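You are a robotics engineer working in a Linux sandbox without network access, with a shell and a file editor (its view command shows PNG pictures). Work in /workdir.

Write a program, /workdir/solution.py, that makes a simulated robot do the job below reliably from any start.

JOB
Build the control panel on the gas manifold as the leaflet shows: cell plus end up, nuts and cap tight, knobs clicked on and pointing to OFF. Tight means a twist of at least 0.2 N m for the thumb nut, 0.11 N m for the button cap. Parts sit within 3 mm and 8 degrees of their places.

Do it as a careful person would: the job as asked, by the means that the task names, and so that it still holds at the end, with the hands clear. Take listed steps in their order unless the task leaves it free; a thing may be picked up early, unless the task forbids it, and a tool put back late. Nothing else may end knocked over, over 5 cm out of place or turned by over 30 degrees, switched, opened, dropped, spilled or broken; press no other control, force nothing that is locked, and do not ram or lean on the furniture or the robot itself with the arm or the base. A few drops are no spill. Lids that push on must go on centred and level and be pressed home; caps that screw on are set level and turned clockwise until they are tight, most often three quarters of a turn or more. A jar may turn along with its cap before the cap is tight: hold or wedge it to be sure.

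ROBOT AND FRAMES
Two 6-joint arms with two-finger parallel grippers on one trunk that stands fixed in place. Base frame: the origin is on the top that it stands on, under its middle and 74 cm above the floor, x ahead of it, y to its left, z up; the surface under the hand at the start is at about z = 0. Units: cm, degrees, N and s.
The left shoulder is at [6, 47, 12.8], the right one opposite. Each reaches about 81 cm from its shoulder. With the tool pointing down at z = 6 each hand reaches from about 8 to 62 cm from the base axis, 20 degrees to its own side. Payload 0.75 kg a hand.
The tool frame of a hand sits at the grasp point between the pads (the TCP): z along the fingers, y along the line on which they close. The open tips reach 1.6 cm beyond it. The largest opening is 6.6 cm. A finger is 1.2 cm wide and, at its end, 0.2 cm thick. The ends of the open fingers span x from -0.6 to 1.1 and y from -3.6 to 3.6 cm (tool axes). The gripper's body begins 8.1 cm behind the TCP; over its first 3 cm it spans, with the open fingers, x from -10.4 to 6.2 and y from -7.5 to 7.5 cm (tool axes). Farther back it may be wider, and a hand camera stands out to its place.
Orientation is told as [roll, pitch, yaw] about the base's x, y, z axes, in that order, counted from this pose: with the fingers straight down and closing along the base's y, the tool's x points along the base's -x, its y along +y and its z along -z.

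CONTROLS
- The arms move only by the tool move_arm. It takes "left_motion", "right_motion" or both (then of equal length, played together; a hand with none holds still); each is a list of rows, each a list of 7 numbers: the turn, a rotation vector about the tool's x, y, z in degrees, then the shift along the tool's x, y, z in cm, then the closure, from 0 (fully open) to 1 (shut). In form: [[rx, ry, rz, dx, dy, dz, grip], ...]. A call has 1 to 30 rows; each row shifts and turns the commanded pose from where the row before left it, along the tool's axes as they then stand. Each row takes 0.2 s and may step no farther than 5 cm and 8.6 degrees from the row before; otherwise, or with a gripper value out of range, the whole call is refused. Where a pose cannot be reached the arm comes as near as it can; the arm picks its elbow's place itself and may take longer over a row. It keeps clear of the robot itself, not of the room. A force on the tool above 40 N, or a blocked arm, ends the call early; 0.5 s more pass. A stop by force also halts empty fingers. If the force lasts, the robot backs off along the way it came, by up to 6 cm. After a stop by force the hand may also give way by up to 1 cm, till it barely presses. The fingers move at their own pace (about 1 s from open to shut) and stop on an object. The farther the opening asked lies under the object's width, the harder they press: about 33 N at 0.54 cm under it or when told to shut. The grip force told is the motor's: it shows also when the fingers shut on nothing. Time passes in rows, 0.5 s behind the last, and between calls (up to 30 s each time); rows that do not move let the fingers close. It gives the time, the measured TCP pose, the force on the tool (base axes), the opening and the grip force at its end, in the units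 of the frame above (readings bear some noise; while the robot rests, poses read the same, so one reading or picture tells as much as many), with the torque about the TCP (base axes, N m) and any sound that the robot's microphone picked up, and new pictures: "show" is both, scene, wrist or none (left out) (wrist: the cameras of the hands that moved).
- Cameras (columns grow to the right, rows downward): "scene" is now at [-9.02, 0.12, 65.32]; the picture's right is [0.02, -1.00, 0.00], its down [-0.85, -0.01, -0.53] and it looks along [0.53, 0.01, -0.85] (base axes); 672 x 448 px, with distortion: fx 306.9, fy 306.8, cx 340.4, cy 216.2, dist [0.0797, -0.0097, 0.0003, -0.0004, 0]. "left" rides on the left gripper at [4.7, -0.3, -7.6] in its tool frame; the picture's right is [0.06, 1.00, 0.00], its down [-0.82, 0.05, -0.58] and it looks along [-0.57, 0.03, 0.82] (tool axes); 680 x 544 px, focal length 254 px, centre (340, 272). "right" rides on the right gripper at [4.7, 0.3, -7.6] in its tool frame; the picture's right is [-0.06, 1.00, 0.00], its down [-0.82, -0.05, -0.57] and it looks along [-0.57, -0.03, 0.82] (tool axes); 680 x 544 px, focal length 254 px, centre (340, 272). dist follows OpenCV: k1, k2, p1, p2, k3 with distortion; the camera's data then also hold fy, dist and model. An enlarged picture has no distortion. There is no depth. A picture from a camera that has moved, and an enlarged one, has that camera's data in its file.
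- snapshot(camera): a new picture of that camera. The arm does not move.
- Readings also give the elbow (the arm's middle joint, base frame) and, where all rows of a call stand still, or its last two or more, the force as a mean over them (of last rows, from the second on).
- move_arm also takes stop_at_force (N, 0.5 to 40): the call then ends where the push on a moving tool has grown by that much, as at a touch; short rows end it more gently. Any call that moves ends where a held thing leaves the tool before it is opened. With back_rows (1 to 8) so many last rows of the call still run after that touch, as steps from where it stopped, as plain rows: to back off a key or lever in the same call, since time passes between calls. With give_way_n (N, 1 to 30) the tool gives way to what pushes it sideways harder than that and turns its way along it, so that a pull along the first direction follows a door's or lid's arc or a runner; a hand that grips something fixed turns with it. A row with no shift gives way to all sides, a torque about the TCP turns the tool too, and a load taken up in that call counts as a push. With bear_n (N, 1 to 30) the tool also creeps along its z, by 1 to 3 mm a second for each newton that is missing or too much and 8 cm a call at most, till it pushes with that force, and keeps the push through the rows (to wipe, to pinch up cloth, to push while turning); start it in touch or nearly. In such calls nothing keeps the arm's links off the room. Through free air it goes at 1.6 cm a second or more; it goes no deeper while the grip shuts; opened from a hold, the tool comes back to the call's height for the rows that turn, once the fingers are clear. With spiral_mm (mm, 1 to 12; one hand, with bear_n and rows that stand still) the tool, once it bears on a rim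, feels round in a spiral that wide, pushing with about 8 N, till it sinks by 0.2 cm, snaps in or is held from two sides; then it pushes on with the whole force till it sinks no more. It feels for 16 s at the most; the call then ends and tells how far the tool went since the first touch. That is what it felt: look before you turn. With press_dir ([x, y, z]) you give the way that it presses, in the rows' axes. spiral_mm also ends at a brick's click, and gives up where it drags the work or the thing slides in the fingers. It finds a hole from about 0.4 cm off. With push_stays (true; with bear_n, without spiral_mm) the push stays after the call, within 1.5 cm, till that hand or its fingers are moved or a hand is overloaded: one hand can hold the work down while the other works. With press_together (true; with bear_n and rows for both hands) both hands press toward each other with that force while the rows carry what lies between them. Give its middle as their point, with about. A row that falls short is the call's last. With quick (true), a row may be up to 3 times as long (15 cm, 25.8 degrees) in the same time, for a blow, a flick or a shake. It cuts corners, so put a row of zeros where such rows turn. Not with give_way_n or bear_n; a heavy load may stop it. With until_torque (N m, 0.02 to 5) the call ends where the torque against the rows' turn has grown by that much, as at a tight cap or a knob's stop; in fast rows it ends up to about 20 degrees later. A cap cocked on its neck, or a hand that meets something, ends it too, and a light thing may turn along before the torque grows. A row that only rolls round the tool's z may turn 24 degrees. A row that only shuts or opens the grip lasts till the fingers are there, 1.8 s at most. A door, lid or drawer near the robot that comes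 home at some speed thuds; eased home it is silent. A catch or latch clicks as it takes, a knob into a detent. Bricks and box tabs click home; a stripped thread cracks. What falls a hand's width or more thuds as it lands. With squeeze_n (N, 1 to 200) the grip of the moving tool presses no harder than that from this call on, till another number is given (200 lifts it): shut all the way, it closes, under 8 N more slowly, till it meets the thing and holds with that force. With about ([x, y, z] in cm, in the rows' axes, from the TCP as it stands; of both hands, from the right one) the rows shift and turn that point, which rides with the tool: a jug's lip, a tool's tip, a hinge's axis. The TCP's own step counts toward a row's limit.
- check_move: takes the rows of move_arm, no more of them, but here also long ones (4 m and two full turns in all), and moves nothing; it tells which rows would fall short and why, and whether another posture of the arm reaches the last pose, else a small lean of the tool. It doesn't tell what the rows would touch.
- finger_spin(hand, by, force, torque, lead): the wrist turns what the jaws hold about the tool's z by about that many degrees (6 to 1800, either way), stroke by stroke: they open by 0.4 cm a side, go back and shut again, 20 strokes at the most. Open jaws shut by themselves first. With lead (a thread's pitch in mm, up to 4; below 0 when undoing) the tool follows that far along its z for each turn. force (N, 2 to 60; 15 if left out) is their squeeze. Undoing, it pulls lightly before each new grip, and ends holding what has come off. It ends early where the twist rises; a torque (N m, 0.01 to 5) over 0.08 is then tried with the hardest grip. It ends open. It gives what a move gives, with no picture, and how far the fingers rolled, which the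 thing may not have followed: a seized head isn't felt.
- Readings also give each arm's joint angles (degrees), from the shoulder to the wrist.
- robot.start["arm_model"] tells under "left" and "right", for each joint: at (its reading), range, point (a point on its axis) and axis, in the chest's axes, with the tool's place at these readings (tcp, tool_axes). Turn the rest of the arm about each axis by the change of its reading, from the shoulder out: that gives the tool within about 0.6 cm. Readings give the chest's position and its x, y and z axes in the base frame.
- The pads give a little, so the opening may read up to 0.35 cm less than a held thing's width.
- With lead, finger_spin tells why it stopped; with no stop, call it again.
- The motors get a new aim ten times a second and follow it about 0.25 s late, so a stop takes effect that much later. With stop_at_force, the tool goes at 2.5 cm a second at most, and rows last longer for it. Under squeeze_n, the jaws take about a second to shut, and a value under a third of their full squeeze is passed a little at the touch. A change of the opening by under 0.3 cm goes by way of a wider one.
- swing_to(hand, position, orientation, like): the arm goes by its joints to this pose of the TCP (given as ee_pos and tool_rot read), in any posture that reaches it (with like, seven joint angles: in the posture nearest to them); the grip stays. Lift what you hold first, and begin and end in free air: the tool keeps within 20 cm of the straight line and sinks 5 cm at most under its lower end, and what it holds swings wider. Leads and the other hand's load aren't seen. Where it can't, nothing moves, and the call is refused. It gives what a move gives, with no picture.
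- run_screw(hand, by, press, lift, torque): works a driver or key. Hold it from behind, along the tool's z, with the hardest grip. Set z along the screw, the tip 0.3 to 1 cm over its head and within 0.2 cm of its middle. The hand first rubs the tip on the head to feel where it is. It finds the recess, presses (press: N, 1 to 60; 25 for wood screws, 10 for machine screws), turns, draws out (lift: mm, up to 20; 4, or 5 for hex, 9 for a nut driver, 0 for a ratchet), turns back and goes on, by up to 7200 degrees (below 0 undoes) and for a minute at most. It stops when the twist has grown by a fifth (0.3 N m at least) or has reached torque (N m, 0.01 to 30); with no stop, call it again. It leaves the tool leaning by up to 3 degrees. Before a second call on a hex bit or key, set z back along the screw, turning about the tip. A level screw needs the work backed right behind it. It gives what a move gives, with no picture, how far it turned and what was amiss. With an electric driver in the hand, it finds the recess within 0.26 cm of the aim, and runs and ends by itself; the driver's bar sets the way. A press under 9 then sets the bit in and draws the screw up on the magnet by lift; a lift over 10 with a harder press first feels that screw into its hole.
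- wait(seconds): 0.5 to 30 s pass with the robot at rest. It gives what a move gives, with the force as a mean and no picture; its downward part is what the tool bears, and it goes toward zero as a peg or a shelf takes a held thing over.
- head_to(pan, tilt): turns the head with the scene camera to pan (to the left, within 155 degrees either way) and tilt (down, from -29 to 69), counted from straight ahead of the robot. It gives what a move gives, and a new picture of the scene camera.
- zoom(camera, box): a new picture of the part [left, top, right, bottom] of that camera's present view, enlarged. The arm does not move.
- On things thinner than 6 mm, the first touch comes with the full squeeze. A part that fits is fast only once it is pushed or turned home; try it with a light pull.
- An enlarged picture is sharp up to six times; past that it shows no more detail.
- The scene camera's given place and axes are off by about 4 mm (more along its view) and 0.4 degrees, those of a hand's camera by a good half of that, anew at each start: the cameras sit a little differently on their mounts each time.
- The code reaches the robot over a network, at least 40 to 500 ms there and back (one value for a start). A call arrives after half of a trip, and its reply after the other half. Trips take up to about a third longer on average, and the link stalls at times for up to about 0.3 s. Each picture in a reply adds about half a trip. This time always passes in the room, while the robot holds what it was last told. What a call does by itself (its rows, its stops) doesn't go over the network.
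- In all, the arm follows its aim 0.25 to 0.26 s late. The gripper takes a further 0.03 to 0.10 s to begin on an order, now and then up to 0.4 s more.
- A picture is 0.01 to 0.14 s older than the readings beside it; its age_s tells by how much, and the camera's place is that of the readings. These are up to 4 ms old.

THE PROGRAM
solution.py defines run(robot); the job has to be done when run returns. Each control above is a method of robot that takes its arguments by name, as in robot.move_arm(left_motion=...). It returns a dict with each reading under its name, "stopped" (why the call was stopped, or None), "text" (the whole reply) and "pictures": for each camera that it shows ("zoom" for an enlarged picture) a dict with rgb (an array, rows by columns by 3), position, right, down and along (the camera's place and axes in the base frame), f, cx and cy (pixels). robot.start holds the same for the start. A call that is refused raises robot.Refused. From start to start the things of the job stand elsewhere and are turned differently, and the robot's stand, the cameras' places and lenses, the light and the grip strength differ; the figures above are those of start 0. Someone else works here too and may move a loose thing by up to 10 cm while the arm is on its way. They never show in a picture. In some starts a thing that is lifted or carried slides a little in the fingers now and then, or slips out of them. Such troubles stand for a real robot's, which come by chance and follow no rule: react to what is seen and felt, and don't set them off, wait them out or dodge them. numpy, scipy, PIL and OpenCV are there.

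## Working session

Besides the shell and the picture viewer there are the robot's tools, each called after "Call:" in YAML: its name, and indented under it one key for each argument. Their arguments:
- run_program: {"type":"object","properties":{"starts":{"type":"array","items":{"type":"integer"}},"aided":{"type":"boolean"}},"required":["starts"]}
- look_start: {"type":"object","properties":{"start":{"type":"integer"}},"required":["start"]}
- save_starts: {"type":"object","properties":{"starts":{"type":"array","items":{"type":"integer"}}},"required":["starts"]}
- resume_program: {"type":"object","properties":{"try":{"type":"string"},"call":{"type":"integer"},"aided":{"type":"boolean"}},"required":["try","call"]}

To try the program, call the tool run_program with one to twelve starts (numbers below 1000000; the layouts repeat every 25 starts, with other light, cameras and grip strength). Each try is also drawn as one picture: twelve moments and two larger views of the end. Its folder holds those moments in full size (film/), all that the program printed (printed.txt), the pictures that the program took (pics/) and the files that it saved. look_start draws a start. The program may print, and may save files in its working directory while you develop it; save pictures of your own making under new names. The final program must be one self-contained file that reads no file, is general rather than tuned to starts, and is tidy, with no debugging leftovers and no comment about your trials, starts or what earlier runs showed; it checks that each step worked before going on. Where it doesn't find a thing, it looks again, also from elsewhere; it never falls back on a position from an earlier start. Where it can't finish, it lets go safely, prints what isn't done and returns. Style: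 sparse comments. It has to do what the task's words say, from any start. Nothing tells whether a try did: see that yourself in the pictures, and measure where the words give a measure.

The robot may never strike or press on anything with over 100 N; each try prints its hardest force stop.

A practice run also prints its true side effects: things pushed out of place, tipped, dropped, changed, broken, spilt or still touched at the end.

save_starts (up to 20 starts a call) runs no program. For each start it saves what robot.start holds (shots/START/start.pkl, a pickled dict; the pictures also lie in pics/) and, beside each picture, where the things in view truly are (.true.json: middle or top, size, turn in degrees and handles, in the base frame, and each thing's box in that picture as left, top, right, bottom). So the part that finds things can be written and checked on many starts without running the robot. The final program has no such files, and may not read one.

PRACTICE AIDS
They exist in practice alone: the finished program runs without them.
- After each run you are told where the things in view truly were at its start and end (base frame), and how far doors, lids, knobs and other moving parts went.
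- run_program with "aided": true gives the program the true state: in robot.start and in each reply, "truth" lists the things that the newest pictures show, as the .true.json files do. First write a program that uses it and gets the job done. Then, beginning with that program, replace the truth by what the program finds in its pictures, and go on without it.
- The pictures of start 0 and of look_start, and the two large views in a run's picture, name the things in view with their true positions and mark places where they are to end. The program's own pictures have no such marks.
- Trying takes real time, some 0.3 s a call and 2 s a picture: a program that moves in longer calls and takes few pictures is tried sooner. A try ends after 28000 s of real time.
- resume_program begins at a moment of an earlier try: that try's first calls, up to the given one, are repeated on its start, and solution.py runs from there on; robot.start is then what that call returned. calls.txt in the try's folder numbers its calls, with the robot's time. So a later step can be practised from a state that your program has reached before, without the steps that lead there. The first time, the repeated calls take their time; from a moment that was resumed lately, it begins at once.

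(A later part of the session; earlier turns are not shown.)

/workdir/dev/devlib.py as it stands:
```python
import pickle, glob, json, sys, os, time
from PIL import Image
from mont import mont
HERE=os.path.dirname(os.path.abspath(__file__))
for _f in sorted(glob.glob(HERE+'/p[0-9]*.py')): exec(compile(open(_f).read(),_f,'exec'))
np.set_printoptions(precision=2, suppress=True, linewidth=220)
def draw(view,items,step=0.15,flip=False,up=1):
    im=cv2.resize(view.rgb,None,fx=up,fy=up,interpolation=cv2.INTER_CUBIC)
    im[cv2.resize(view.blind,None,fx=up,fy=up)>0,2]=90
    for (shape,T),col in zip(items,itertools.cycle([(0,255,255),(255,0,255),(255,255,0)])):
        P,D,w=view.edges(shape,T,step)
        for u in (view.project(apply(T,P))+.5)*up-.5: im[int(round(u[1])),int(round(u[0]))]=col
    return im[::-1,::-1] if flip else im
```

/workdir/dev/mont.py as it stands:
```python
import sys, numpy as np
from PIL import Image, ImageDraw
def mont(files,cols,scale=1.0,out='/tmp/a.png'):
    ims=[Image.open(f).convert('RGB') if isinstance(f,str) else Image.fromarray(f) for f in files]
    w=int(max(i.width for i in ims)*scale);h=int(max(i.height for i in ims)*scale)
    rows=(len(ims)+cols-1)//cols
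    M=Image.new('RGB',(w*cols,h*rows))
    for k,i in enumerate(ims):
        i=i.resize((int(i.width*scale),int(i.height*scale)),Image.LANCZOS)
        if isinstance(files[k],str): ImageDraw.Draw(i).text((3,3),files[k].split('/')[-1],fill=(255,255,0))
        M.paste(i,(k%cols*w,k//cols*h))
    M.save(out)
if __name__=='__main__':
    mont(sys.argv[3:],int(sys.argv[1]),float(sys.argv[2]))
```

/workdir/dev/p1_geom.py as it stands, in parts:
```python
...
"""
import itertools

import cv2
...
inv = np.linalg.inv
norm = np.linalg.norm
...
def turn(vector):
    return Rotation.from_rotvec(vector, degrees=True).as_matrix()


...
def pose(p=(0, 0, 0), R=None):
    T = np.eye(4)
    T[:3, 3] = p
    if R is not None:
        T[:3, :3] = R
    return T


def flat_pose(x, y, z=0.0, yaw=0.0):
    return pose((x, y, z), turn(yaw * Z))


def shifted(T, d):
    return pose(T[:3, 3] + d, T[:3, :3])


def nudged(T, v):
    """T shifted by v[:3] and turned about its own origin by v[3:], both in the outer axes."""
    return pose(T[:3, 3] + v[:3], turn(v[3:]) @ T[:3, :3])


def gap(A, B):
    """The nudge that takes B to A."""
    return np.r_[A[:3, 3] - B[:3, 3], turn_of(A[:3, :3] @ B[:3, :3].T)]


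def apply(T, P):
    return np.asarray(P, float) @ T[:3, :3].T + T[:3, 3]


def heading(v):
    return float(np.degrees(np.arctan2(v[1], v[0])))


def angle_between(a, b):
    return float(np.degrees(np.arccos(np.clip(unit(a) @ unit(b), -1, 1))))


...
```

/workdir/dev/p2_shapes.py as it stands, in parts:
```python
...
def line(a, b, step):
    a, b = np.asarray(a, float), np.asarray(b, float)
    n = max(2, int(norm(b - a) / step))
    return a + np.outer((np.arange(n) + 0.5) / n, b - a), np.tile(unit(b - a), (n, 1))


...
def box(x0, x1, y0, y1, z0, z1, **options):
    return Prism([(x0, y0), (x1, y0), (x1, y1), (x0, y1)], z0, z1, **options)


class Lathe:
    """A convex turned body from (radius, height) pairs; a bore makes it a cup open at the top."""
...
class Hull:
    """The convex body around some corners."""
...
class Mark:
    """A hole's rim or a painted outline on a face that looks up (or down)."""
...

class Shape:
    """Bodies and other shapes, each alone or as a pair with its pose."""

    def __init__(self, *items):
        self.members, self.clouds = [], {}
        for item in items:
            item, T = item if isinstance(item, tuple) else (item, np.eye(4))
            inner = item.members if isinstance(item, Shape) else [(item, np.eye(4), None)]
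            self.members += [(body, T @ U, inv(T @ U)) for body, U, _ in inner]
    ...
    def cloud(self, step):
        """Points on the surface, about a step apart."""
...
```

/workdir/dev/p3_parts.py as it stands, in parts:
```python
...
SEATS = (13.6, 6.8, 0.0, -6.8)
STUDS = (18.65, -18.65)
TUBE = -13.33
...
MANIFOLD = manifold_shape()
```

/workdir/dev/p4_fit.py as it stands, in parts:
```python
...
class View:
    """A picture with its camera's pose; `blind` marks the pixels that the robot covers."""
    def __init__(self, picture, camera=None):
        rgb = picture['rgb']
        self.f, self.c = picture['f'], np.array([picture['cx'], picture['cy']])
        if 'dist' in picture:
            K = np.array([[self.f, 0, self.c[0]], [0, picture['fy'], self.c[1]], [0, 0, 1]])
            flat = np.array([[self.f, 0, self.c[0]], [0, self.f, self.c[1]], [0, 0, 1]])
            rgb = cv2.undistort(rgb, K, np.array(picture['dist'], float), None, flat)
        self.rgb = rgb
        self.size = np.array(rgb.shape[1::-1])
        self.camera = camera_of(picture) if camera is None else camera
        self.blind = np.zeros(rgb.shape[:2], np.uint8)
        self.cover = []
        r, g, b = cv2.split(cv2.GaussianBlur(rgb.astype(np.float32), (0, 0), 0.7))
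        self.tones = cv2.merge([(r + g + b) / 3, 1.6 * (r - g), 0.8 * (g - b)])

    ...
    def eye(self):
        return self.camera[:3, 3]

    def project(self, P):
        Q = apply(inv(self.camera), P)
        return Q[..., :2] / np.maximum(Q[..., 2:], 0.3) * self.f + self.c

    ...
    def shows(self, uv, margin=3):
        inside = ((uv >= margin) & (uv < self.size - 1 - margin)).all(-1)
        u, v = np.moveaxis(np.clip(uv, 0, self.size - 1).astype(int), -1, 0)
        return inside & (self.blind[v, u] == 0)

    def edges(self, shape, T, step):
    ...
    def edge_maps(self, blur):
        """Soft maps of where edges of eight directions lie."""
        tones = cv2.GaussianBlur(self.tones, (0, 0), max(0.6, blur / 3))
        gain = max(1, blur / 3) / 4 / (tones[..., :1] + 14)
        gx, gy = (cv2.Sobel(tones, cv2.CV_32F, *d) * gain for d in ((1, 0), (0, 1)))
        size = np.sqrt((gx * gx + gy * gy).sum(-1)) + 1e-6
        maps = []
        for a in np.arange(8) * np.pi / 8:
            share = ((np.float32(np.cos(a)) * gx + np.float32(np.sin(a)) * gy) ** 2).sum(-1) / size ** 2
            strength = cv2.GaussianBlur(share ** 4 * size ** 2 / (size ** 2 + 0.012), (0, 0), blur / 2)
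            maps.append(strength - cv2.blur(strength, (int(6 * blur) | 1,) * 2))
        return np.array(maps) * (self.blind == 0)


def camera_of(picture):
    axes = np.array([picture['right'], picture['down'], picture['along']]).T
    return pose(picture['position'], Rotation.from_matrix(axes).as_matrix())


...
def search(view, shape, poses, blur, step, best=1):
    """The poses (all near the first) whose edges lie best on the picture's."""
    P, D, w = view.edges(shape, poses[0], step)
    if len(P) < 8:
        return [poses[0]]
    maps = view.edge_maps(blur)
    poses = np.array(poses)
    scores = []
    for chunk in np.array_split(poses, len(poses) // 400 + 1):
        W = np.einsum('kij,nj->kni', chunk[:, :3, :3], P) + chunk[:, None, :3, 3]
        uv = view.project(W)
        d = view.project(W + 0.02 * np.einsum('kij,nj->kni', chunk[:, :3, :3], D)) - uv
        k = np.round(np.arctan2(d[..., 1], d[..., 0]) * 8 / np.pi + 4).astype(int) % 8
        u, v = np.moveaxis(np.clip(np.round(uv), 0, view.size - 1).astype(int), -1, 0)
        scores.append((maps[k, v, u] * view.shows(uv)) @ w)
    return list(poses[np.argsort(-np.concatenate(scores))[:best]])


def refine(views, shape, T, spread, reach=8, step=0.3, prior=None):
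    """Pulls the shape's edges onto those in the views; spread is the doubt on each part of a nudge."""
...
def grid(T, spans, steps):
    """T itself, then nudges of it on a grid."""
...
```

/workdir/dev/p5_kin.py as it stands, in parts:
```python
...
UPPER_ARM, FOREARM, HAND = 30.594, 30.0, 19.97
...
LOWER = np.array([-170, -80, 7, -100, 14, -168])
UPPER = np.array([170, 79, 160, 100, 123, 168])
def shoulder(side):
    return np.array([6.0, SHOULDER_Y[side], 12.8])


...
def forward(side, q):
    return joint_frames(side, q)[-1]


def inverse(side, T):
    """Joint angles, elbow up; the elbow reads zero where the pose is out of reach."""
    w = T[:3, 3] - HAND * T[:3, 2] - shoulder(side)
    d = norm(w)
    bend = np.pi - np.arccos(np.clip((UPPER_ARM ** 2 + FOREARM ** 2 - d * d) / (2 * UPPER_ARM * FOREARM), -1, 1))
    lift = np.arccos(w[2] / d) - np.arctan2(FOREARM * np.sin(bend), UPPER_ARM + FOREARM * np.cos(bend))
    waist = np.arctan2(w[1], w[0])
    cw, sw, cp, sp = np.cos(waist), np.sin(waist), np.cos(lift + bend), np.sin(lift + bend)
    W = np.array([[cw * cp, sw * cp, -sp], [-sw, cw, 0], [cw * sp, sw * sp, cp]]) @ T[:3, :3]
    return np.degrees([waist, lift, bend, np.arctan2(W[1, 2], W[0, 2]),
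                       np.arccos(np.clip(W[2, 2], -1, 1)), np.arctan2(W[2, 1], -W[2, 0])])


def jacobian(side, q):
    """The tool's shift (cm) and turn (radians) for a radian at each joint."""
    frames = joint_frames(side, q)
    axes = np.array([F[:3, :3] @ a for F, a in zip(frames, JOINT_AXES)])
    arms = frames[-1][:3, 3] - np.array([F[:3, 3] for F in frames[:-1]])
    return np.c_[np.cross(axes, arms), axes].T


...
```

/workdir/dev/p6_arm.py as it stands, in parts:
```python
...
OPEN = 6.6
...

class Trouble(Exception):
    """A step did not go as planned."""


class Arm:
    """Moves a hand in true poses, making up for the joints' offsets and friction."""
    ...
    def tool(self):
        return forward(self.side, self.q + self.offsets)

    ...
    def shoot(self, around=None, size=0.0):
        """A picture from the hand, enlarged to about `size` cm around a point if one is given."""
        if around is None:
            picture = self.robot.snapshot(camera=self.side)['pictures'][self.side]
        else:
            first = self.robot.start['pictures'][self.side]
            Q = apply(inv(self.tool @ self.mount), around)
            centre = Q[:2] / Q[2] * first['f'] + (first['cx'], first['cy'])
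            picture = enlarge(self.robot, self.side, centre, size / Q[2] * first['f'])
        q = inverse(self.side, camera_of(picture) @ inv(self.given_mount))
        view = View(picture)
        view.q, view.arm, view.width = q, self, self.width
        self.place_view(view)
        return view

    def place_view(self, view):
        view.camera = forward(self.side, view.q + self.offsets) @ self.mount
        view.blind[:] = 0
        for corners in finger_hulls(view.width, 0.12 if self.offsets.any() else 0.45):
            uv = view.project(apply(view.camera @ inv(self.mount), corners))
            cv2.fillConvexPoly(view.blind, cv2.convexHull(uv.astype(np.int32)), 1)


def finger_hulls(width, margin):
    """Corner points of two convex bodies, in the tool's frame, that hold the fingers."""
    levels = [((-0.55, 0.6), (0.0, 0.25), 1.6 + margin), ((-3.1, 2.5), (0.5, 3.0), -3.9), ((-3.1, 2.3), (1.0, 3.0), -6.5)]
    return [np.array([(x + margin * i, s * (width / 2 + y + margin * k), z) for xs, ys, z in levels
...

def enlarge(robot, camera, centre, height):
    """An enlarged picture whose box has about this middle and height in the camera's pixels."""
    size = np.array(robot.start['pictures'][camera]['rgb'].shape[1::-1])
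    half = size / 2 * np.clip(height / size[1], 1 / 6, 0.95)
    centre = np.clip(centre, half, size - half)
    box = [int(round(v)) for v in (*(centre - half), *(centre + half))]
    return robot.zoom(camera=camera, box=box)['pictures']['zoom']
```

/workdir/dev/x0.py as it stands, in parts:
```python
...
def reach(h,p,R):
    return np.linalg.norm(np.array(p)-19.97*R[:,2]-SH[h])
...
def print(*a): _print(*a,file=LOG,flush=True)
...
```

View /tmp/a.png

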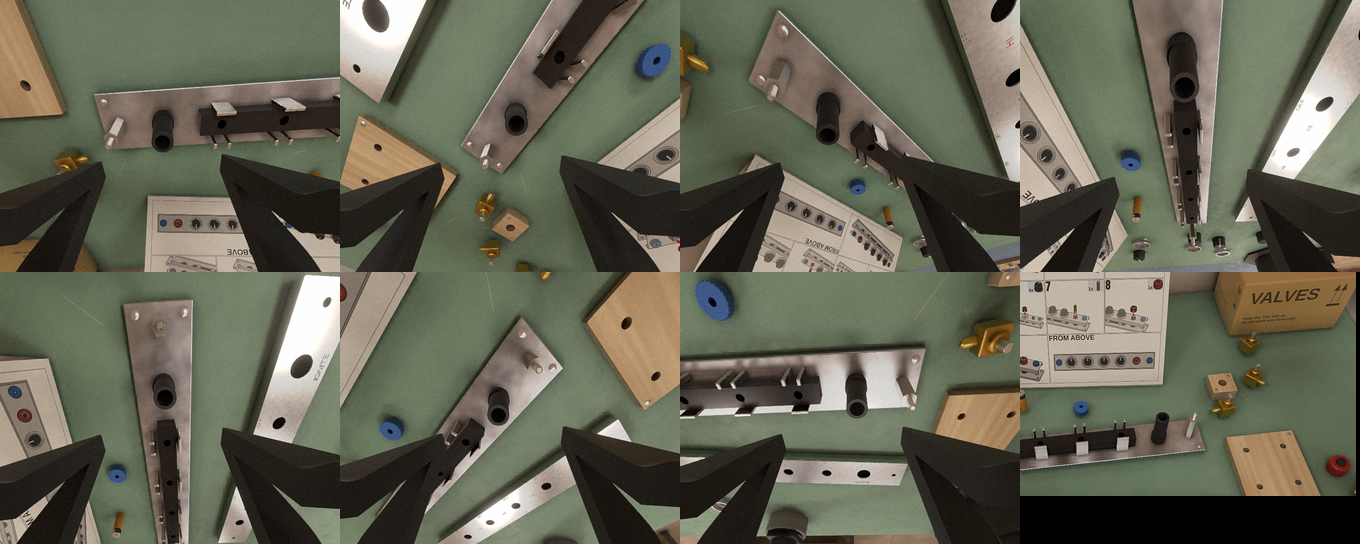

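```bash
cd /workdir/dev; python3 - <<'E'
s=open('p2_shapes.py').read()
s=s.replace('''class Shape:''','''class Wire:
    """A straight edge that is always in sight."""

    planes = None

    def __init__(self, a, b):
        self.ends = a, b

    def edges(self, eye, step):
        yield (*line(*self.ends, step), 1.0)


class Shape:''')
open('p2_shapes.py','w').write(s)
s=open('p1_geom.py').read()
s=s.replace("import itertools\n","import functools\nimport itertools\n")
open('p1_geom.py','w').write(s)
s=open('p6_arm.py').read()
i=s.index("    def place_view"); j=s.index("def enlarge")
s=s[:i]+'''    def place_view(self, view):
        view.tool = forward(self.side, view.q + self.offsets)
        view.camera = view.tool @ self.mount
        view.cover = [(fingers(round(view.width, 1), 0.07), view.tool)]
        view.blind[:] = 0
        for body, _, _ in view.cover[0][0].members:
            outline = cv2.convexHull(view.project(apply(view.tool, body.corners)).astype(np.int32))
            cv2.fillConvexPoly(view.blind, outline, 1)


'''+s[j:]
s=s.replace('''class Trouble(Exception):''','''FINGER_LEVELS = ((1.6, -0.13, 0.85, 0.0, 0.22), (-2.9, -1.78, 1.8, 0.44, 2.1), (-5.2, -3.0, 2.75, 0.6, 2.7),
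                 (-6.6, -3.2, 2.85, 0.7, 2.8))
PALM = Shape(box(-6.0, 4.0, -7.5, 7.5, -14, -8.1), box(-11.0, -5.0, -3.0, 3.0, -16, -8.1),
             box(2.5, 6.4, -1.7, 1.7, -11, -6.9), box(-4.5, 4.5, -4.5, 4.5, -24, -14))


@functools.cache
def fingers(width, margin=0.0):
    """Both fingers in the tool's frame, from their height, x span and y span at some levels."""
    return Shape(*[Hull([(x, s * (width / 2 + y), z + margin) for z, x0, x1, y0, y1 in levels
                         for x in (x0 - margin, x1 + margin) for y in (y0 - margin, y1 + margin)])
                   for s in (1, -1) for levels in zip(FINGER_LEVELS, FINGER_LEVELS[1:])])


def finger_outlines(width):
    ends = (((0.75, -0.013, 1.59), (-0.03, -0.013, 1.59)), ((-0.2, 0.007, 1.39), (-1.2, 0.284, -1.41)),
            ((0.883, 0.267, 1.44), (1.178, 0.885, -0.01)))
    return Shape(*[Wire(*(np.array(pair) + width / 2 * Y) * (1, s, 1)) for pair in ends for s in (1, -1)])


class Trouble(Exception):''')
s=s.replace('''        q = inverse(self.side, camera_of(picture) @ inv(self.given_mount))
        view = View(picture)
        view.q, view.arm, view.width = q, self, self.width
''','''        view = View(picture)
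        view.q, view.width = inverse(self.side, view.camera @ inv(self.given_mount)), self.width
''')
open('p6_arm.py','w').write(s)
s=open('p4_fit.py').read()
s=s.replace("""        inside = ((uv >= margin) & (uv < self.size - 1 - margin)).all(-1)
        u, v = np.moveaxis(np.clip(uv, 0, self.size - 1).astype(int), -1, 0)
        return inside & (self.blind[v, u] == 0)
""","""        return ((uv >= margin) & (uv < self.size - 1 - margin)).all(-1)
""")
s=s.replace("        self.cover = []\n","        self.cover, self.maps = [], {}\n")
s=s.replace('''        tones = cv2.GaussianBlur(self.tones, (0, 0), max(0.6, blur / 3))
''','''        if blur in self.maps:
            return self.maps[blur]
        tones = cv2.GaussianBlur(self.tones, (0, 0), max(0.6, blur / 3))
''')
s=s.replace("""        return np.array(maps) * (self.blind == 0)
""","""        self.maps[blur] = np.array(maps) * (self.blind == 0)
        return self.maps[blur]
""")
open('p4_fit.py','w').write(s)
E
cat > p7_calib.py <<'E'
# ---------------------------------------------------------------- calibration

class Calibration:
    """Finds the joints' offsets, the hand cameras' places and the manifold's pose from sightings."""

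    DOUBT = np.r_[0.7, 0.5, 0.5, np.tile([1.5, 1.5, 1.5, 3, 3, 5, 0.25, 0.25, 0.25, 0.25, 0.25, 0.25], 2)]
    PLAY = np.diag(np.square([0.08, 0.08, 0.08, 0.3, 0.3, 0.3]))

    def __init__(self, arms, manifold):
        self.arms, self.first_guess, self.manifold = arms, manifold, manifold
        self.sightings, self.values = [], np.zeros(27)

    def see_fingers(self, arm, view):
        view.camera, view.cover = arm.given_mount, []
        view.blind[:] = 0
        shape = finger_outlines(view.width)
        guess = search(view, shape, grid(np.eye(4), [0.7] * 3 + [0] * 3, [0.07] * 3 + [1] * 3), 6, 0.15)[0]
        fit = refine([view], shape, guess, [0.3] * 3 + [0.25] * 3, reach=8, step=0.08, prior=np.eye(4))
        if fit.share > 0.7:
            doubt = inv(fit.information + 1e-3 * np.eye(6)) + np.diag(np.square([0.04, 0.02, 0.04, 0.1, 0.1, 0.1]))
            self.add(arm, None, view.camera, fit.T, doubt)
        return fit.share > 0.7

    def see_manifold(self, arm, view, shape):
        hand = view.tool @ pose(-8 * Z)
        span = (1.5, 1.5, 2) if self.count(arm) >= 2 else (5, 5, 10)
        guesses = hand @ grid(np.eye(4), (0, 0, 0, *span), (1, 1, 1, 0.5, 0.5, 1)) @ inv(hand) @ self.manifold
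        fit = max((refine([view], shape, T, [3, 3, 3, 6, 6, 6], reach=10)
                   for T in search(view, shape, guesses, 7, 0.8, best=45)[::15]), key=lambda f: f.share)
        fit = refine([view], shape, fit.T, [3, 3, 3, 6, 6, 6], reach=3, step=0.2)
        if fit.share > 0.7:
            lever = np.eye(6)
            lever[:3, 3:] = np.radians(np.cross(np.eye(3), fit.T[:3, 3] - view.tool[:3, 3])).T
            self.add(arm, view.q, view.camera, fit.T, inv(fit.information) + lever @ self.PLAY @ lever.T)
        return fit

    def count(self, arm):
        return sum(who is arm and q is not None for who, q, *_ in self.sightings)

    def add(self, arm, q, camera, T, doubt):
        self.sightings.append((arm, q, camera, T, np.linalg.cholesky(inv(doubt)).T))
        self.values = least_squares(self.misses, self.values, loss='soft_l1', x_scale=self.DOUBT, ftol=1e-4).x
        self.misses(self.values)

    def misses(self, values):
        self.manifold = nudged(self.first_guess, np.r_[values[:2], 0, 0, 0, values[2]])
        for arm, own in zip(self.arms, values[3:].reshape(2, 12)):
            arm.offsets, arm.mount = own[:6].copy(), nudged(arm.given_mount, own[6:])
        found = [values / self.DOUBT]
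        for arm, q, camera, T, weight in self.sightings:
            seen = np.eye(4) if q is None else inv(forward(arm.side, q + arm.offsets)) @ self.manifold
            found.append(weight @ gap(camera @ inv(arm.mount) @ seen, T))
        return np.concatenate(found)


E
cat > t1.py <<'E'
from devlib import *
class FakeRobot: pass
def mkview(arm,p,q,w):
    v=View(dict(p,position=[0,0,0],right=X,down=Y,along=Z)); v.q=q; v.width=w; arm.place_view(v); return v
def load(st):
    D=pickle.load(open(f'../runs/011_start{st}/D.pkl','rb')); r=FakeRobot(); r.start=D['start']
    arms=[Arm(r,s) for s in('left','right')]; C=Calibration(arms,D['M']); V=[]; t=time.time()
    for a in arms:
        w,p,z=D['f'+a.side][0]; print(C.see_fingers(a,mkview(a,z,a.q,w)),gap(a.mount,a.given_mount))
        for q,p,m in D['c'+a.side]:
            v=mkview(a,p,q,6.6); f=C.see_manifold(a,v,MANIFOLD); V.append((a,v)); print(round(f.share,2),end=' ')
        print()
    return D,arms,C,V
if __name__=='__main__':
  for st in(2,5,13):
    t=time.time(); D,arms,C,V=load(st)
    print(st,time.time()-t,C.manifold[:3,3],heading(C.manifold[:,0])); print(C.values[3:].reshape(2,12)); r=C.misses(C.values)[27:].reshape(-1,6); print(norm(r,axis=1))
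    if st==5:
      for a,v in V:
        a.place_view(v); f=refine([v],MANIFOLD,C.manifold,[3,3,3,6,6,6],reach=5,step=.2); p=pose((0,10 if a.side=='left' else -10,3)); print(gap(f.T@p,C.manifold@p))
  a=arms[1]; mont([draw(mkview(a,p,a.q,w),[]) for w,p,z in D['fright'][:3]],3,.66)
E
python3 t1.py
```

```text
True [ 0.09 -0.07 -0.07 -0.1  -0.04 -0.04]
0.88 0.85 0.88 0.92 0.87 0.91 0.9 
True [-0.13  0.02 -0.07 -0.   -0.04  0.18]
0.95 0.91 0.97 0.97 0.96 0.92 0.94 
2 15.647597789764404 [30.26  4.59  0.  ] -0.07042132761238241
[[ 1.07 -0.68  0.62 -4.94 -1.6   1.25  0.05 -0.07 -0.06 -0.11 -0.1  -0.04]
 [-0.48 -0.04  0.68 -0.34 -0.04 -3.83 -0.18  0.01 -0.05 -0.07 -0.07  0.16]]
[1.3  0.87 1.91 1.43 2.49 3.25 2.17 1.   1.43 1.   0.62 1.16 1.37 0.83 0.96 1.62]
True [-0.16  0.08 -0.31 -0.13 -0.08 -0.04]
0.91 0.83 0.9 0.91 0.85 0.91 0.89 
True [ 0.21  0.31 -0.22  0.04  0.01  0.07]
0.93 0.87 0.94 0.94 0.94 0.92 0.91 
5 16.49133563041687 [34.53 -4.88  0.  ] 0.1449997354749213
[[-1.2   0.02  0.29  3.17  1.19 -2.5  -0.16  0.06 -0.3  -0.17 -0.08 -0.06]
 [-0.65 -0.16  0.67  2.46  0.78 -1.46  0.11  0.3  -0.2  -0.05 -0.03  0.04]]
[0.59 0.73 2.64 0.8  2.75 1.66 1.66 0.56 2.9  1.09 0.75 1.23 1.34 0.81 1.29 1.32]
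[-0.01  0.01 -0.02 -0.24 -0.05 -0.03]
[ 0.02  0.02 -0.1  -0.09 -0.95 -0.01]
[ 0.02 -0.01  0.02  0.21 -0.09  0.12]
[-0.03  0.15  0.28  0.36 -0.03 -0.05]
[0.   0.   0.01 0.03 0.78 0.01]
[-0.   -0.05  0.    0.16  0.71 -0.06]
[-0.01 -0.04 -0.03 -0.11  0.1   0.  ]
[-0.06  0.   -0.04 -0.26 -0.02 -0.08]
[-0.01 -0.01  0.05 -0.12 -0.06 -0.02]
[-0.06 -0.08  0.02 -0.02 -0.08 -0.07]
[ 0.07 -0.1   0.07 -0.37 -0.15 -0.14]
[ 0.02  0.03  0.03 -0.18  0.01  0.06]
[ 0.   -0.    0.02  0.35  0.24 -0.04]
[ 0.02  0.05 -0.05 -0.11  0.16  0.18]
True [-0.09 -0.12 -0.09 -0.09 -0.07 -0.02]
0.87 0.89 0.9 0.94 0.88 0.82 
True [ 0.28  0.24  0.13  0.08 -0.   -0.06]
0.93 0.92 0.96 0.97 0.96 0.9 0.95 
13 15.354169130325317 [40.27 -5.08  0.  ] -0.09459873172121293
[[ 0.11 -0.35  0.73 -0.86 -1.61 -1.04 -0.1  -0.12 -0.08 -0.16 -0.13 -0.04]
 [-0.62  0.01  0.33  1.16 -0.33  2.68  0.19  0.24  0.16  0.03 -0.14 -0.06]]
[0.67 0.56 1.11 1.73 2.65 1.94 1.92 2.78 1.42 0.59 1.45 1.55 0.78 0.82 1.59]
```

View /tmp/a.png

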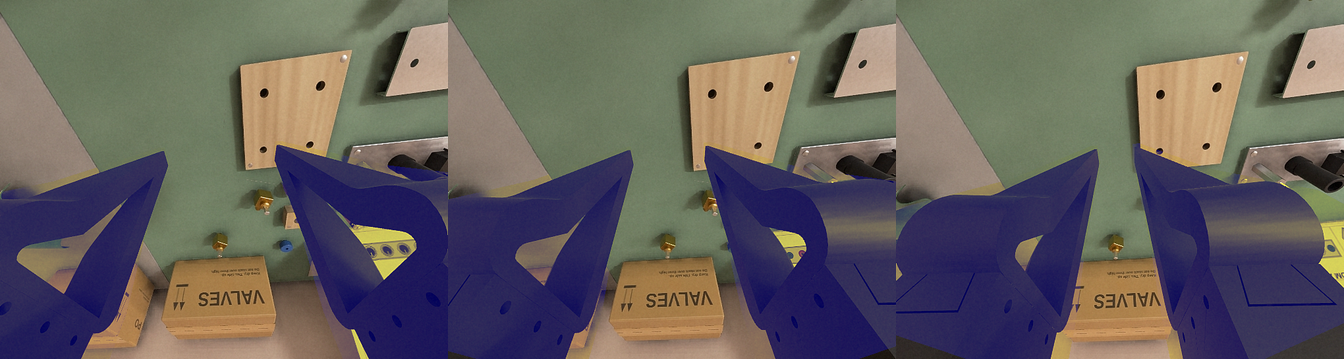

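```bash
cd /workdir/dev; python3 - <<'E'
s=open('p5_kin.py').read()
i=s.index('def inverse'); j=s.index('def jacobian')
s=s[:i]+'''def inverse(side, T):
    """Joint angles, elbow up, for one pose or many; the elbow reads zero where a pose is out of reach."""
    w = T[..., :3, 3] - HAND * T[..., :3, 2] - shoulder(side)
    d = norm(w, axis=-1)
    bend = np.pi - np.arccos(np.clip((UPPER_ARM ** 2 + FOREARM ** 2 - d * d) / (2 * UPPER_ARM * FOREARM), -1, 1))
    lift = np.arccos(w[..., 2] / d) - np.arctan2(FOREARM * np.sin(bend), UPPER_ARM + FOREARM * np.cos(bend))
    waist = np.arctan2(w[..., 1], w[..., 0])
    cw, sw, cp, sp = np.cos(waist), np.sin(waist), np.cos(lift + bend), np.sin(lift + bend)
    rows = [cw * cp, sw * cp, -sp, -sw, cw, 0 * d, cw * sp, sw * sp, cp]
    W = np.stack(rows, -1).reshape(T[..., :3, :3].shape) @ T[..., :3, :3]
    angles = [waist, lift, bend, np.arctan2(W[..., 1, 2], W[..., 0, 2]),
              np.arccos(np.clip(W[..., 2, 2], -1, 1)), np.arctan2(W[..., 2, 1], -W[..., 2, 0])]
    return np.degrees(np.stack(angles, -1))


'''+s[j:]
open('p5_kin.py','w').write(s)
s=open('p1_geom.py').read()
s=s.replace('''def shifted(T, d):
    return pose(T[:3, 3] + d, T[:3, :3])
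''','''def shifted(T, d):
    return pose(d) @ T
''')
s=s.replace('''    return np.asarray(P, float) @ T[:3, :3].T + T[:3, 3]
''','''    return np.asarray(P, float) @ T[:3, :3].T + T[:3, 3]


def apply_each(poses, P):
    return P @ poses[:, :3, :3].transpose(0, 2, 1) + poses[:, None, :3, 3]
''')
open('p1_geom.py','w').write(s)
s=open('p4_fit.py').read()
s=s.replace("W = np.einsum('kij,nj->kni', chunk[:, :3, :3], P) + chunk[:, None, :3, 3]\n        uv = view.project(W)\n","uv = view.project(apply_each(chunk, P))\n")
s=s.replace("view.project(W + 0.02 * np.einsum('kij,nj->kni', chunk[:, :3, :3], D)) - uv","view.project(apply_each(chunk, P + 0.02 * D)) - uv")
open('p4_fit.py','w').write(s)
s=open('p6_arm.py').read()
s=s.replace("""FINGER_LEVELS = ((1.6, -0.13, 0.85, 0.0, 0.22), (-2.9, -1.78, 1.8, 0.44, 2.1), (-5.2, -3.0, 2.75, 0.6, 2.7),
                 (-6.6, -3.2, 2.85, 0.7, 2.8))""","""FINGER_LEVELS = ((1.6, -0.23, 0.75, 0.0, 0.22), (-2.9, -1.88, 1.7, 0.44, 2.1), (-5.2, -3.1, 2.6, 0.6, 2.7),
                 (-6.6, -3.3, 2.7, 0.7, 2.8))""")
s=s.replace("""(((0.75, -0.013, 1.59), (-0.03, -0.013, 1.59)), ((-0.2, 0.007, 1.39), (-1.2, 0.284, -1.41)),
            ((0.883, 0.267, 1.44), (1.178, 0.885, -0.01)))""","""(((0.65, -0.013, 1.59), (-0.13, -0.013, 1.59)), ((-0.3, 0.007, 1.39), (-1.3, 0.284, -1.41)),
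            ((0.783, 0.267, 1.44), (1.078, 0.885, -0.01)))""")
open('p6_arm.py','w').write(s)
E
cat > t1.py <<'E'
from devlib import *
ims=[]
for f in('006_start0/cap','006_start0/nut','006_start0/cell','004_start0/knob','006_start0/ring2','006_start0/valve2'):
    ims.append(pickle.load(open('../runs/'+f+'.pkl','rb'))['rgb'][::-1,::-1])
mont(ims,3,.62)
E
python3 t1.py
```

```text
(no output)
```

View /tmp/a.png

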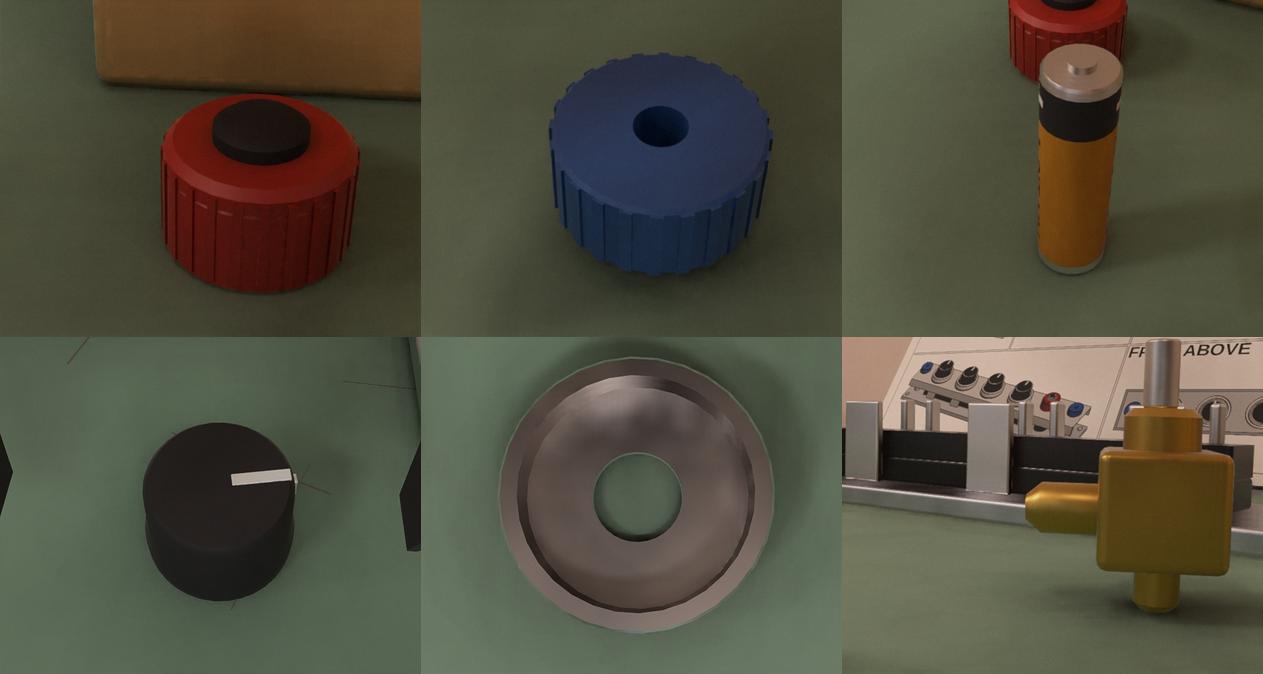

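```bash
cd /workdir/dev; cat >> p3_parts.py <<'E'
FASCIA_TOP = 5.35
LEAFLET = Shape((box(0, 0.3, -21.2, 21.2, 0, 30, foot=True), pose(R=turn(30 * Y))))
CARTON = Shape(box(0, 9.5, -11, 11, 0, 13.5, foot=True))
BOARD = Shape(box(-6.5, 6.5, -6, 6, 0, 1.6), *[Mark((x, y, 1.6), 0.48) for x in (-3.6, 3.6) for y in (-3.25, 3.25)])
BLOCK = Shape(box(-2, 2, -2, 2, 0, 2.2, foot=True), Mark((0, 0, 2.2), 0.75))
STAND = Shape((Lathe([(5.6, 0), (5.6, 3)]), np.eye(4)), (Lathe([(3.5, 0), (3.5, 66)]), pose(R=turn(-6 * Y))),
              *[(Lathe(profile), flat_pose(6, y)) for y in (47, -47) for profile in ([(11.5, 0), (11.5, 2)], [(8, 0), (7.5, 15)])])


class Kind:
    """A kind of part, upright on its frame's origin, with x along its nozzle or pointer."""

    def __init__(self, name, shape, size, grips, rests, turns=False):
        self.name, self.shape, self.grips, self.turns = name, shape, grips, turns
        self.radius, self.height = size
        self.middle = np.array([0, 0, self.height / 2])
        self.rests = [np.eye(4)]
        for vector in rests:
            R = turn(vector)
            self.rests.append(pose(-Z * (shape.cloud(0.1) @ R[2]).min(), R))


def across(height, width, depth):
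    """Grips all round a turned part: the point between the pads, their line, the width, the tips' depth."""
    return [((0, 0, height), turn(a * Z) @ Y, width, depth) for a in range(0, 180, 15)]


VALVE = Kind('valve', Shape(box(-1.2, 1.2, -1.2, 1.2, 0.82, 3.04, bevel=0.15, foot=True),
                            Lathe([(0.3, 0), (0.43, 0.15), (0.43, 0.82)]),
                            Lathe([(0.75, 3.04), (0.75, 3.68), (0.57, 3.86)]),
                            Lathe([(0.33, 3.86), (0.33, 5.17)], foot=False),
                            (Lathe([(0.5, 1.2), (0.5, 2.25), (0.25, 2.6)]), pose(1.83 * Z, turn(90 * Y)))),
             (2.6, 5.2), [((0, 0, 2.0), Y, 2.4, 0.45), ((0.7, 0, 1.83), X, 3.8, 0.6)],
             [-90 * Y, 90 * X, -90 * X], turns=True)
FASCIA = Kind('fascia', Shape(box(-3, 3, -20.4, 20.4, 0, 1.8, foot=True), Mark((0, TUBE, 1.8), 1.16),
                              *[Mark((0, y, 1.8), 0.82) for y in SEATS], *[Mark((0, y, 1.8), 0.35) for y in STUDS]),
              (20.6, 1.8), [((0, y, 1.0), X, 6.0, 0.4) for y in (0, -2, 2, -4, 4)], [], turns=True)
NUT = Kind('thumb nut', Shape(Lathe([(1.3, 0.5), (1.3, 1.7)]), Lathe([(0.7, 0), (0.7, 0.5)]), Mark((0, 0, 1.7), 0.33)),
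           (1.3, 1.7), across(1.1, 2.6, 0.45), [180 * Y, 90 * Y])
RING = Kind('dial ring', Shape(Lathe([(2.4, 0), (2.4, 1.2)], bore=2.08), Mark((0, 0, 0.25), 0.84)),
            (2.4, 1.2), across(0.65, 4.8, 0.3), [180 * Y, 90 * Y])
KNOB = Kind('knob', Shape(Lathe([(1.8, 0), (1.6, 2.6)]),
                          Mark((0, 0, 2.6), outline=[(0.29, -0.11), (1.6, -0.11), (1.6, 0.11), (0.29, 0.11)])),
            (1.8, 2.6), across(1.8, 3.3, 0.35), [180 * Y, 94 * Y], turns=True)
CELL = Kind('cell', Shape(Lathe([(0.71, 0), (0.71, 3.7), (0.71, 4.65), (0.71, 4.92)]), Lathe([(0.24, 4.92), (0.24, 5.05)])),
            (0.71, 5.05), across(4.1, 1.42, 0.2), [90 * Y])
CAP = Kind('button cap', Shape(Lathe([(1.5, 0), (1.5, 1.9), (1.3, 2.1)]), Lathe([(0.74, 2.1), (0.74, 2.4)])),
           (1.5, 2.4), across(1.1, 3.0, 0.45), [180 * Y, 90 * Y])


class Thing:
    def __init__(self, kind, T):
        self.kind, self.T = kind, T

    @property
    def middle(self):
        return apply(self.T, self.kind.middle)


E
cat > p8_plan.py <<'E'
# ---------------------------------------------------------------- planning

class Terrain:
    """The heights of all that stands on the table, widened by several margins."""

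    CELL, CORNER, SIZE = 0.2, np.array([-20.0, -90.0]), np.array([560, 900])
    MARGINS = (0.2, 0.4, 0.8, 1.4)

    def __init__(self, items, base=None):
        self.height = np.zeros(self.SIZE, np.float32) if base is None else base.height.copy()
        for shape, T in items:
            P = apply(T, shape.cloud(0.2))
            np.maximum.at(self.height, self.cells(P), P[:, 2])
        sizes = [2 * round(m / self.CELL) + 1 for m in self.MARGINS]
        self.maps = [cv2.dilate(self.height, cv2.getStructuringElement(cv2.MORPH_ELLIPSE, (k, k))) for k in sizes]

    def cells(self, P):
        ij = np.clip(((P[..., :2] - self.CORNER) / self.CELL).astype(int), 0, self.SIZE - 1)
        return ij[..., 0], ij[..., 1]

    def room(self, poses, points, above):
        """For each pose, the widest margin that keeps the points free, or zero."""
        found = []
        for chunk in np.array_split(poses, len(poses) // 500 + 1):
            P = apply_each(chunk, points)
            cells, z = self.cells(P), P[..., 2] - above
            found.append(np.max([m * (z >= H[cells]).all(1) for m, H in zip(self.MARGINS, self.maps)], 0))
        return np.concatenate(found)

    def free_spot(self, near, radius):
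        free = ndimage.distance_transform_edt(self.height < 0.1) * self.CELL
        P = (np.moveaxis(np.indices(self.SIZE), 0, -1) + 0.5) * self.CELL + self.CORNER
        cost = norm(P - near, axis=-1) - 5 * np.minimum(free, radius) + 100 * (P[..., 0] < 8)
        return P.reshape(-1, 2)[cost.argmin()]


@functools.cache
def finger_points(width):
    z, x0, x1, y0, y1 = np.array(FINGER_LEVELS)[::-1].T
    points = []
    for level in (1.6, 1.2, 0.7, 0.1, -0.6, -1.3, -2.1, -2.9, -4, -5.2, -6.6):
        xs = np.linspace(np.interp(level, z, x0), np.interp(level, z, x1), 3 if level > 0 else 5)
        points += [(x, s * (width / 2 + np.interp(level, z, y)), level) for x in xs for y in (y0, y1) for s in (1, -1)]
    return np.array(points)


class Grasp:
    """The tool's pose in a part's frame, the width there and the opening on the way in."""

    def __init__(self, T, width):
        self.T, self.width, self.opening = T, width, min(OPEN, width + 1.3)


def grasps_for(thing):
    spin = np.eye(3)
    if len(thing.kind.grips) > 5 and abs(thing.T[2, 2]) < 0.95:
        spin = turn(heading(thing.T[2]) * Z)
    found = []
    for centre, axis, width, depth in thing.kind.grips:
        for y in (spin @ axis, -spin @ axis):
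            for angle in np.arange(0, 360, 7.5):
                z = turn(angle * y) @ -Z
                x = np.cross(y, z)
                found.append(Grasp(pose(centre - (1.6 - depth) * z - 0.15 * x, np.c_[x, y, z]), width))
    return found


def strain(side, tools):
    """How awkward each pose is for the arm, both as it is and lifted; infinite where it is out of reach."""
    total = 0
    for lift in (0, 4):
        q = inverse(side, shifted(tools, lift * Z))
        margin = np.minimum(q - LOWER, UPPER - q) - (2, 2, 3, 4, 4, 12)
        total = total + np.where(margin.min(-1) > 0, 0, np.inf) + 0.6 * (np.clip(1 - margin / 18, 0, 1) ** 2).sum(-1)
    return total + 0.1 * (q[..., 5] / 100) ** 2


def grasp_costs(terrain, T, grasps, lean_cost):
    """The cost of each grasp on a part at T, for the left and the right hand."""
    tools = T @ np.array([g.T for g in grasps])
    lean = np.degrees(np.arccos(np.clip(-tools[:, 2, 2], -1, 1)))
    costs = np.full((2, len(grasps)), np.inf)
    able = np.flatnonzero((lean < 58) & (np.abs(tools[:, 2, 1]) < 0.6))
    if len(able):
        costs[:, able] = [strain(side, tools[able]) for side in ('left', 'right')]
    costs += lean_cost * (lean / 30) ** 2 + 20 * tools[:, 2, 1] ** 2
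    openings = np.array([g.opening for g in grasps])
    for opening in set(openings):
        able = np.flatnonzero(np.isfinite(costs).any(0) & (openings == opening))
        if len(able):
            room = terrain.room(tools[able], finger_points(opening), 0.15)
            palm = terrain.room(tools[able], PALM.cloud(2.0), 0.5)
            costs[:, able] += np.where((room > 0) & (palm > 0.5), 0.8 / room.clip(0.1) + 1.5 / palm.clip(0.1) - 1.6, np.inf)
    return costs


def plan(terrain, thing, goals, lean_cost):
    """The first leg of the best way to one of the goals, by way of the table if need be.

    Gives the hand's index, the grasp, the pose to put the part in, and whether that is a goal.
    """
    kind, grasps = thing.kind, grasps_for(thing)
    start = grasp_costs(terrain, thing.T, grasps, 0.5)
    ends = np.array([grasp_costs(terrain, T, grasps, lean_cost) for T in goals])
    options = [(start + end, T, True) for end, T in zip(ends, goals)]
    detour = 5.0
    if min(costs.min() for costs, _, _ in options) > detour and kind is not FASCIA:
        spots = [terrain.free_spot(near, kind.radius + 5) for near in ((22, 0), (28, 22), (28, -22))]
        rests = kind.rests[:1] + ([thing.T @ pose(-thing.T[:3, :3].T @ (thing.T[:3, 3] * (1, 1, 0)))] if thing.T[2, 2] < 0.7 else [])
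        stops = [flat_pose(*spot, 0, yaw) @ rest for spot in spots for rest in rests for yaw in range(0, 360, 30)]
        costs = np.array([grasp_costs(terrain, T, grasps, 0.5) for T in stops])
        to_go = (costs + ends.min(0)).min((1, 2))
        onward = (costs + (detour + to_go)[:, None, None]).min(0)
        to_go = np.minimum(to_go, (costs + onward).min((1, 2)))
        options += [(start + cost + detour + rest, T, False) for cost, rest, T in zip(costs, to_go, stops)]
    costs, T, final = min(options, key=lambda option: option[0].min())
    if not np.isfinite(costs.min()):
        raise Trouble(f'no way to take the {kind.name}')
    hand, index = np.unravel_index(costs.argmin(), costs.shape)
    return hand, grasps[index], T, final


E
cat > t2.py <<'E'
from devlib import *
KN={'gas valve':VALVE,'panel fascia':FASCIA,'thumb nut':NUT,'dial ring':RING,'valve knob':KNOB,'igniter cell':CELL,'button cap':CAP}
Ms=pickle.load(open('Ms.pkl','rb'))
def things_of(st):
    out=[]
    for t in json.load(open(f'../shots/{st}/pics/000_scene.true.json'))['things']:
        k=KN.get(t['name'])
        if k is None or t['tilt']>5: continue
        T=flat_pose(*t['centre'][:2],0,t['yaw']+90)
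        if k is VALVE: T=T@pose((-.7,0,0))
        out.append(Thing(k,T))
    return out
if __name__=='__main__':
  for st in(0,13,2):
    M=Ms[st]; th=things_of(st); t=time.time()
    base=Terrain([(STAND,np.eye(4)),(MANIFOLD,M),(LEAFLET,M@flat_pose(15.5,5)),(CARTON,M@flat_pose(25.5,-43)),(BOARD,M@flat_pose(-8.3,-30.7)),(BLOCK,M@flat_pose(9,-28))]); print(time.time()-t)
    for x in th:
        t=time.time(); ter=Terrain([(o.kind.shape,o.T) for o in th if o is not x],base); k=x.kind
        spots={VALVE:[(0,y,2.14) for y in SEATS],FASCIA:[(0,0,3.55)],NUT:[(0,y,6) for y in STUDS],RING:[(0,y,5.35) for y in SEATS],KNOB:[(0,y,5.7) for y in SEATS],CELL:[(0,TUBE,3.3)],CAP:[(0,TUBE,6)]}[k]
        goals=[M@flat_pose(*p,a) for p in spots for a in ([0] if k.turns else range(0,360,30))]
        try:
            h,g,T,fin=plan(ter,x,goals,1.5); tool=x.T@g.T
            print(k.name,x.T[:2,3],'hand',h,'lean',round(angle_between(tool[:3,2],-Z)),'yaw',round(heading(-tool[:3,0])),'->',T[:3,3],fin,round(time.time()-t,1))
        except Trouble as e: print(k.name,x.T[:2,3],e)
E
python3 t2.py
```

```text
0.6552519798278809
fascia [14.6 -3.3] hand 1 lean 0 yaw 83 -> [40.29 -0.02  3.55] True 0.0
valve [ 30.04 -10.81] hand 1 lean 0 yaw 119 -> [40.31 -6.82  2.14] True 0.0
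dial ring [48.1 -1.5] hand 1 lean 15 yaw 11 -> [40.29 -0.02  5.35] True 0.6
valve [ 45.06 -28.33] hand 1 lean 0 yaw -23 -> [40.31 -6.82  2.14] True 0.0
dial ring [28.7 38.8] hand 0 lean 0 yaw -25 -> [40.27 13.58  5.35] True 0.6
valve [48.29 -9.31] hand 1 lean 0 yaw -81 -> [40.31 -6.82  2.14] True 0.0
dial ring [59.1 33.2] hand 0 lean 8 yaw 74 -> [40.27 13.58  5.35] True 0.6
valve [ 41.42 -38.35] hand 1 lean 0 yaw 12 -> [40.31 -6.82  2.14] True 0.0
dial ring [17.1 22. ] hand 0 lean 0 yaw -66 -> [40.27 13.58  5.35] True 0.6
cell [ 52.5 -39.4] hand 1 lean 0 yaw 16 -> [ 40.32 -13.35   3.3 ] True 0.2
knob [48.1 19.9] hand 0 lean 0 yaw 3 -> [40.28  6.78  5.7 ] True 0.1
knob [45.3 45.2] hand 0 lean 0 yaw 1 -> [40.27 13.58  5.7 ] True 0.1
knob [46.7 33. ] hand 0 lean 0 yaw 37 -> [40.28  6.78  5.7 ] True 0.1
knob [35.  26.2] hand 0 lean 0 yaw -80 -> [40.27 13.58  5.7 ] True 0.1
thumb nut [ 48.4 -16.6] hand 1 lean 0 yaw 35 -> [ 40.33 -18.67   6.  ] True 0.3
thumb nut [ 30.5 -44.3] hand 1 lean 0 yaw 0 -> [ 40.33 -18.67   6.  ] True 0.3
0.041431427001953125
fascia [27.1 -4.5] hand 1 lean 0 yaw 90 -> [40.22 -4.91  3.55] True 0.0
valve [ 54.84 -47.58] hand 1 lean 8 yaw 143 -> [40.22 -4.91  2.14] True 0.0
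dial ring [15.5 13.9] hand 0 lean 0 yaw -85 -> [40.19  8.69  5.35] True 0.6
valve [ 44.15 -38.94] hand 1 lean 0 yaw -22 -> [ 40.24 -11.71   2.14] True 0.0
dial ring [26.6 32.2] hand 0 lean 0 yaw -37 -> [40.19  8.69  5.35] True 0.6
valve [34.75 -2.66] hand 0 lean 0 yaw -130 -> [40.19  8.69  2.14] True 0.0
dial ring [48.8 12. ] hand 0 lean 0 yaw -34 -> [40.19  8.69  5.35] True 0.6
valve [ 20.54 -25.36] hand 1 lean 0 yaw 51 -> [40.22 -4.91  2.14] True 0.0
dial ring [53.4 34.2] hand 0 lean 0 yaw -8 -> [40.19  8.69  5.35] True 0.6
cell [ 49.8 -23.7] hand 1 lean 0 yaw 31 -> [ 40.26 -18.24   3.3 ] True 0.2
knob [43.2 27.1] hand 0 lean 0 yaw 3 -> [40.19  8.69  5.7 ] True 0.1
knob [32.9 23.7] hand 0 lean 0 yaw 51 -> [40.19  8.69  5.7 ] True 0.1
knob [53.9 20.2] hand 0 lean 8 yaw -166 -> [40.19  8.69  5.7 ] True 0.1
knob [52.9 43.2] hand 0 lean 0 yaw -15 -> [40.19  8.69  5.7 ] True 0.1
thumb nut [ 48.5 -15.9] hand 1 lean 0 yaw 39 -> [ 40.28 -23.56   6.  ] True 0.3
thumb nut [ 59.4 -33.5] hand 1 lean 0 yaw 112 -> [ 40.28 -23.56   6.  ] True 0.3
0.0382533073425293
fascia [17.9  4.8] hand 1 lean 0 yaw 90 -> [30.46  4.7   3.55] True 0.0
valve [40.96 10.88] hand 0 lean 8 yaw -37 -> [30.45 -2.1   2.14] True 0.0
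dial ring [39.5 26.1] hand 0 lean 0 yaw -42 -> [30.48 18.3   5.35] True 0.6
valve [  6.33 -28.62] hand 1 lean 0 yaw 104 -> [30.45 -2.1   2.14] True 0.0
dial ring [19.  43.7] hand 0 lean 15 yaw -16 -> [30.47 11.5   5.35] True 0.6
valve [ 25.09 -15.59] hand 1 lean 8 yaw 135 -> [30.45 -2.1   2.14] True 0.0
dial ring [ 3.3 24.9] hand 0 lean 0 yaw -94 -> [30.48 18.3   5.35] True 0.6
valve [  8.51 -15.41] hand 1 lean 0 yaw 81 -> [30.45 -2.1   2.14] True 0.0
dial ring [44.1 35.3] hand 0 lean 0 yaw 102 -> [30.48 18.3   5.35] True 0.7
cell [ 32.6 -27.8] hand 1 lean 0 yaw 28 -> [30.44 -8.63  3.3 ] True 0.2
knob [ 9.4 16.2] hand 0 lean 0 yaw -127 -> [30.48 18.3   5.7 ] True 0.1
knob [21.9 52.3] hand 0 lean 0 yaw -23 -> [30.48 18.3   5.7 ] True 0.1
knob [32.7 33.8] hand 0 lean 0 yaw 38 -> [30.45 -2.1   5.7 ] True 0.1
knob [24.7 18.1] hand 0 lean 0 yaw -27 -> [30.45 -2.1   5.7 ] True 0.1
thumb nut [41.  -5.8] hand 1 lean 0 yaw 79 -> [ 30.43 -13.95   6.  ] True 0.3
thumb nut [ 30.2 -39.5] hand 1 lean 0 yaw 11 -> [ 30.43 -13.95   6.  ] True 0.3
```

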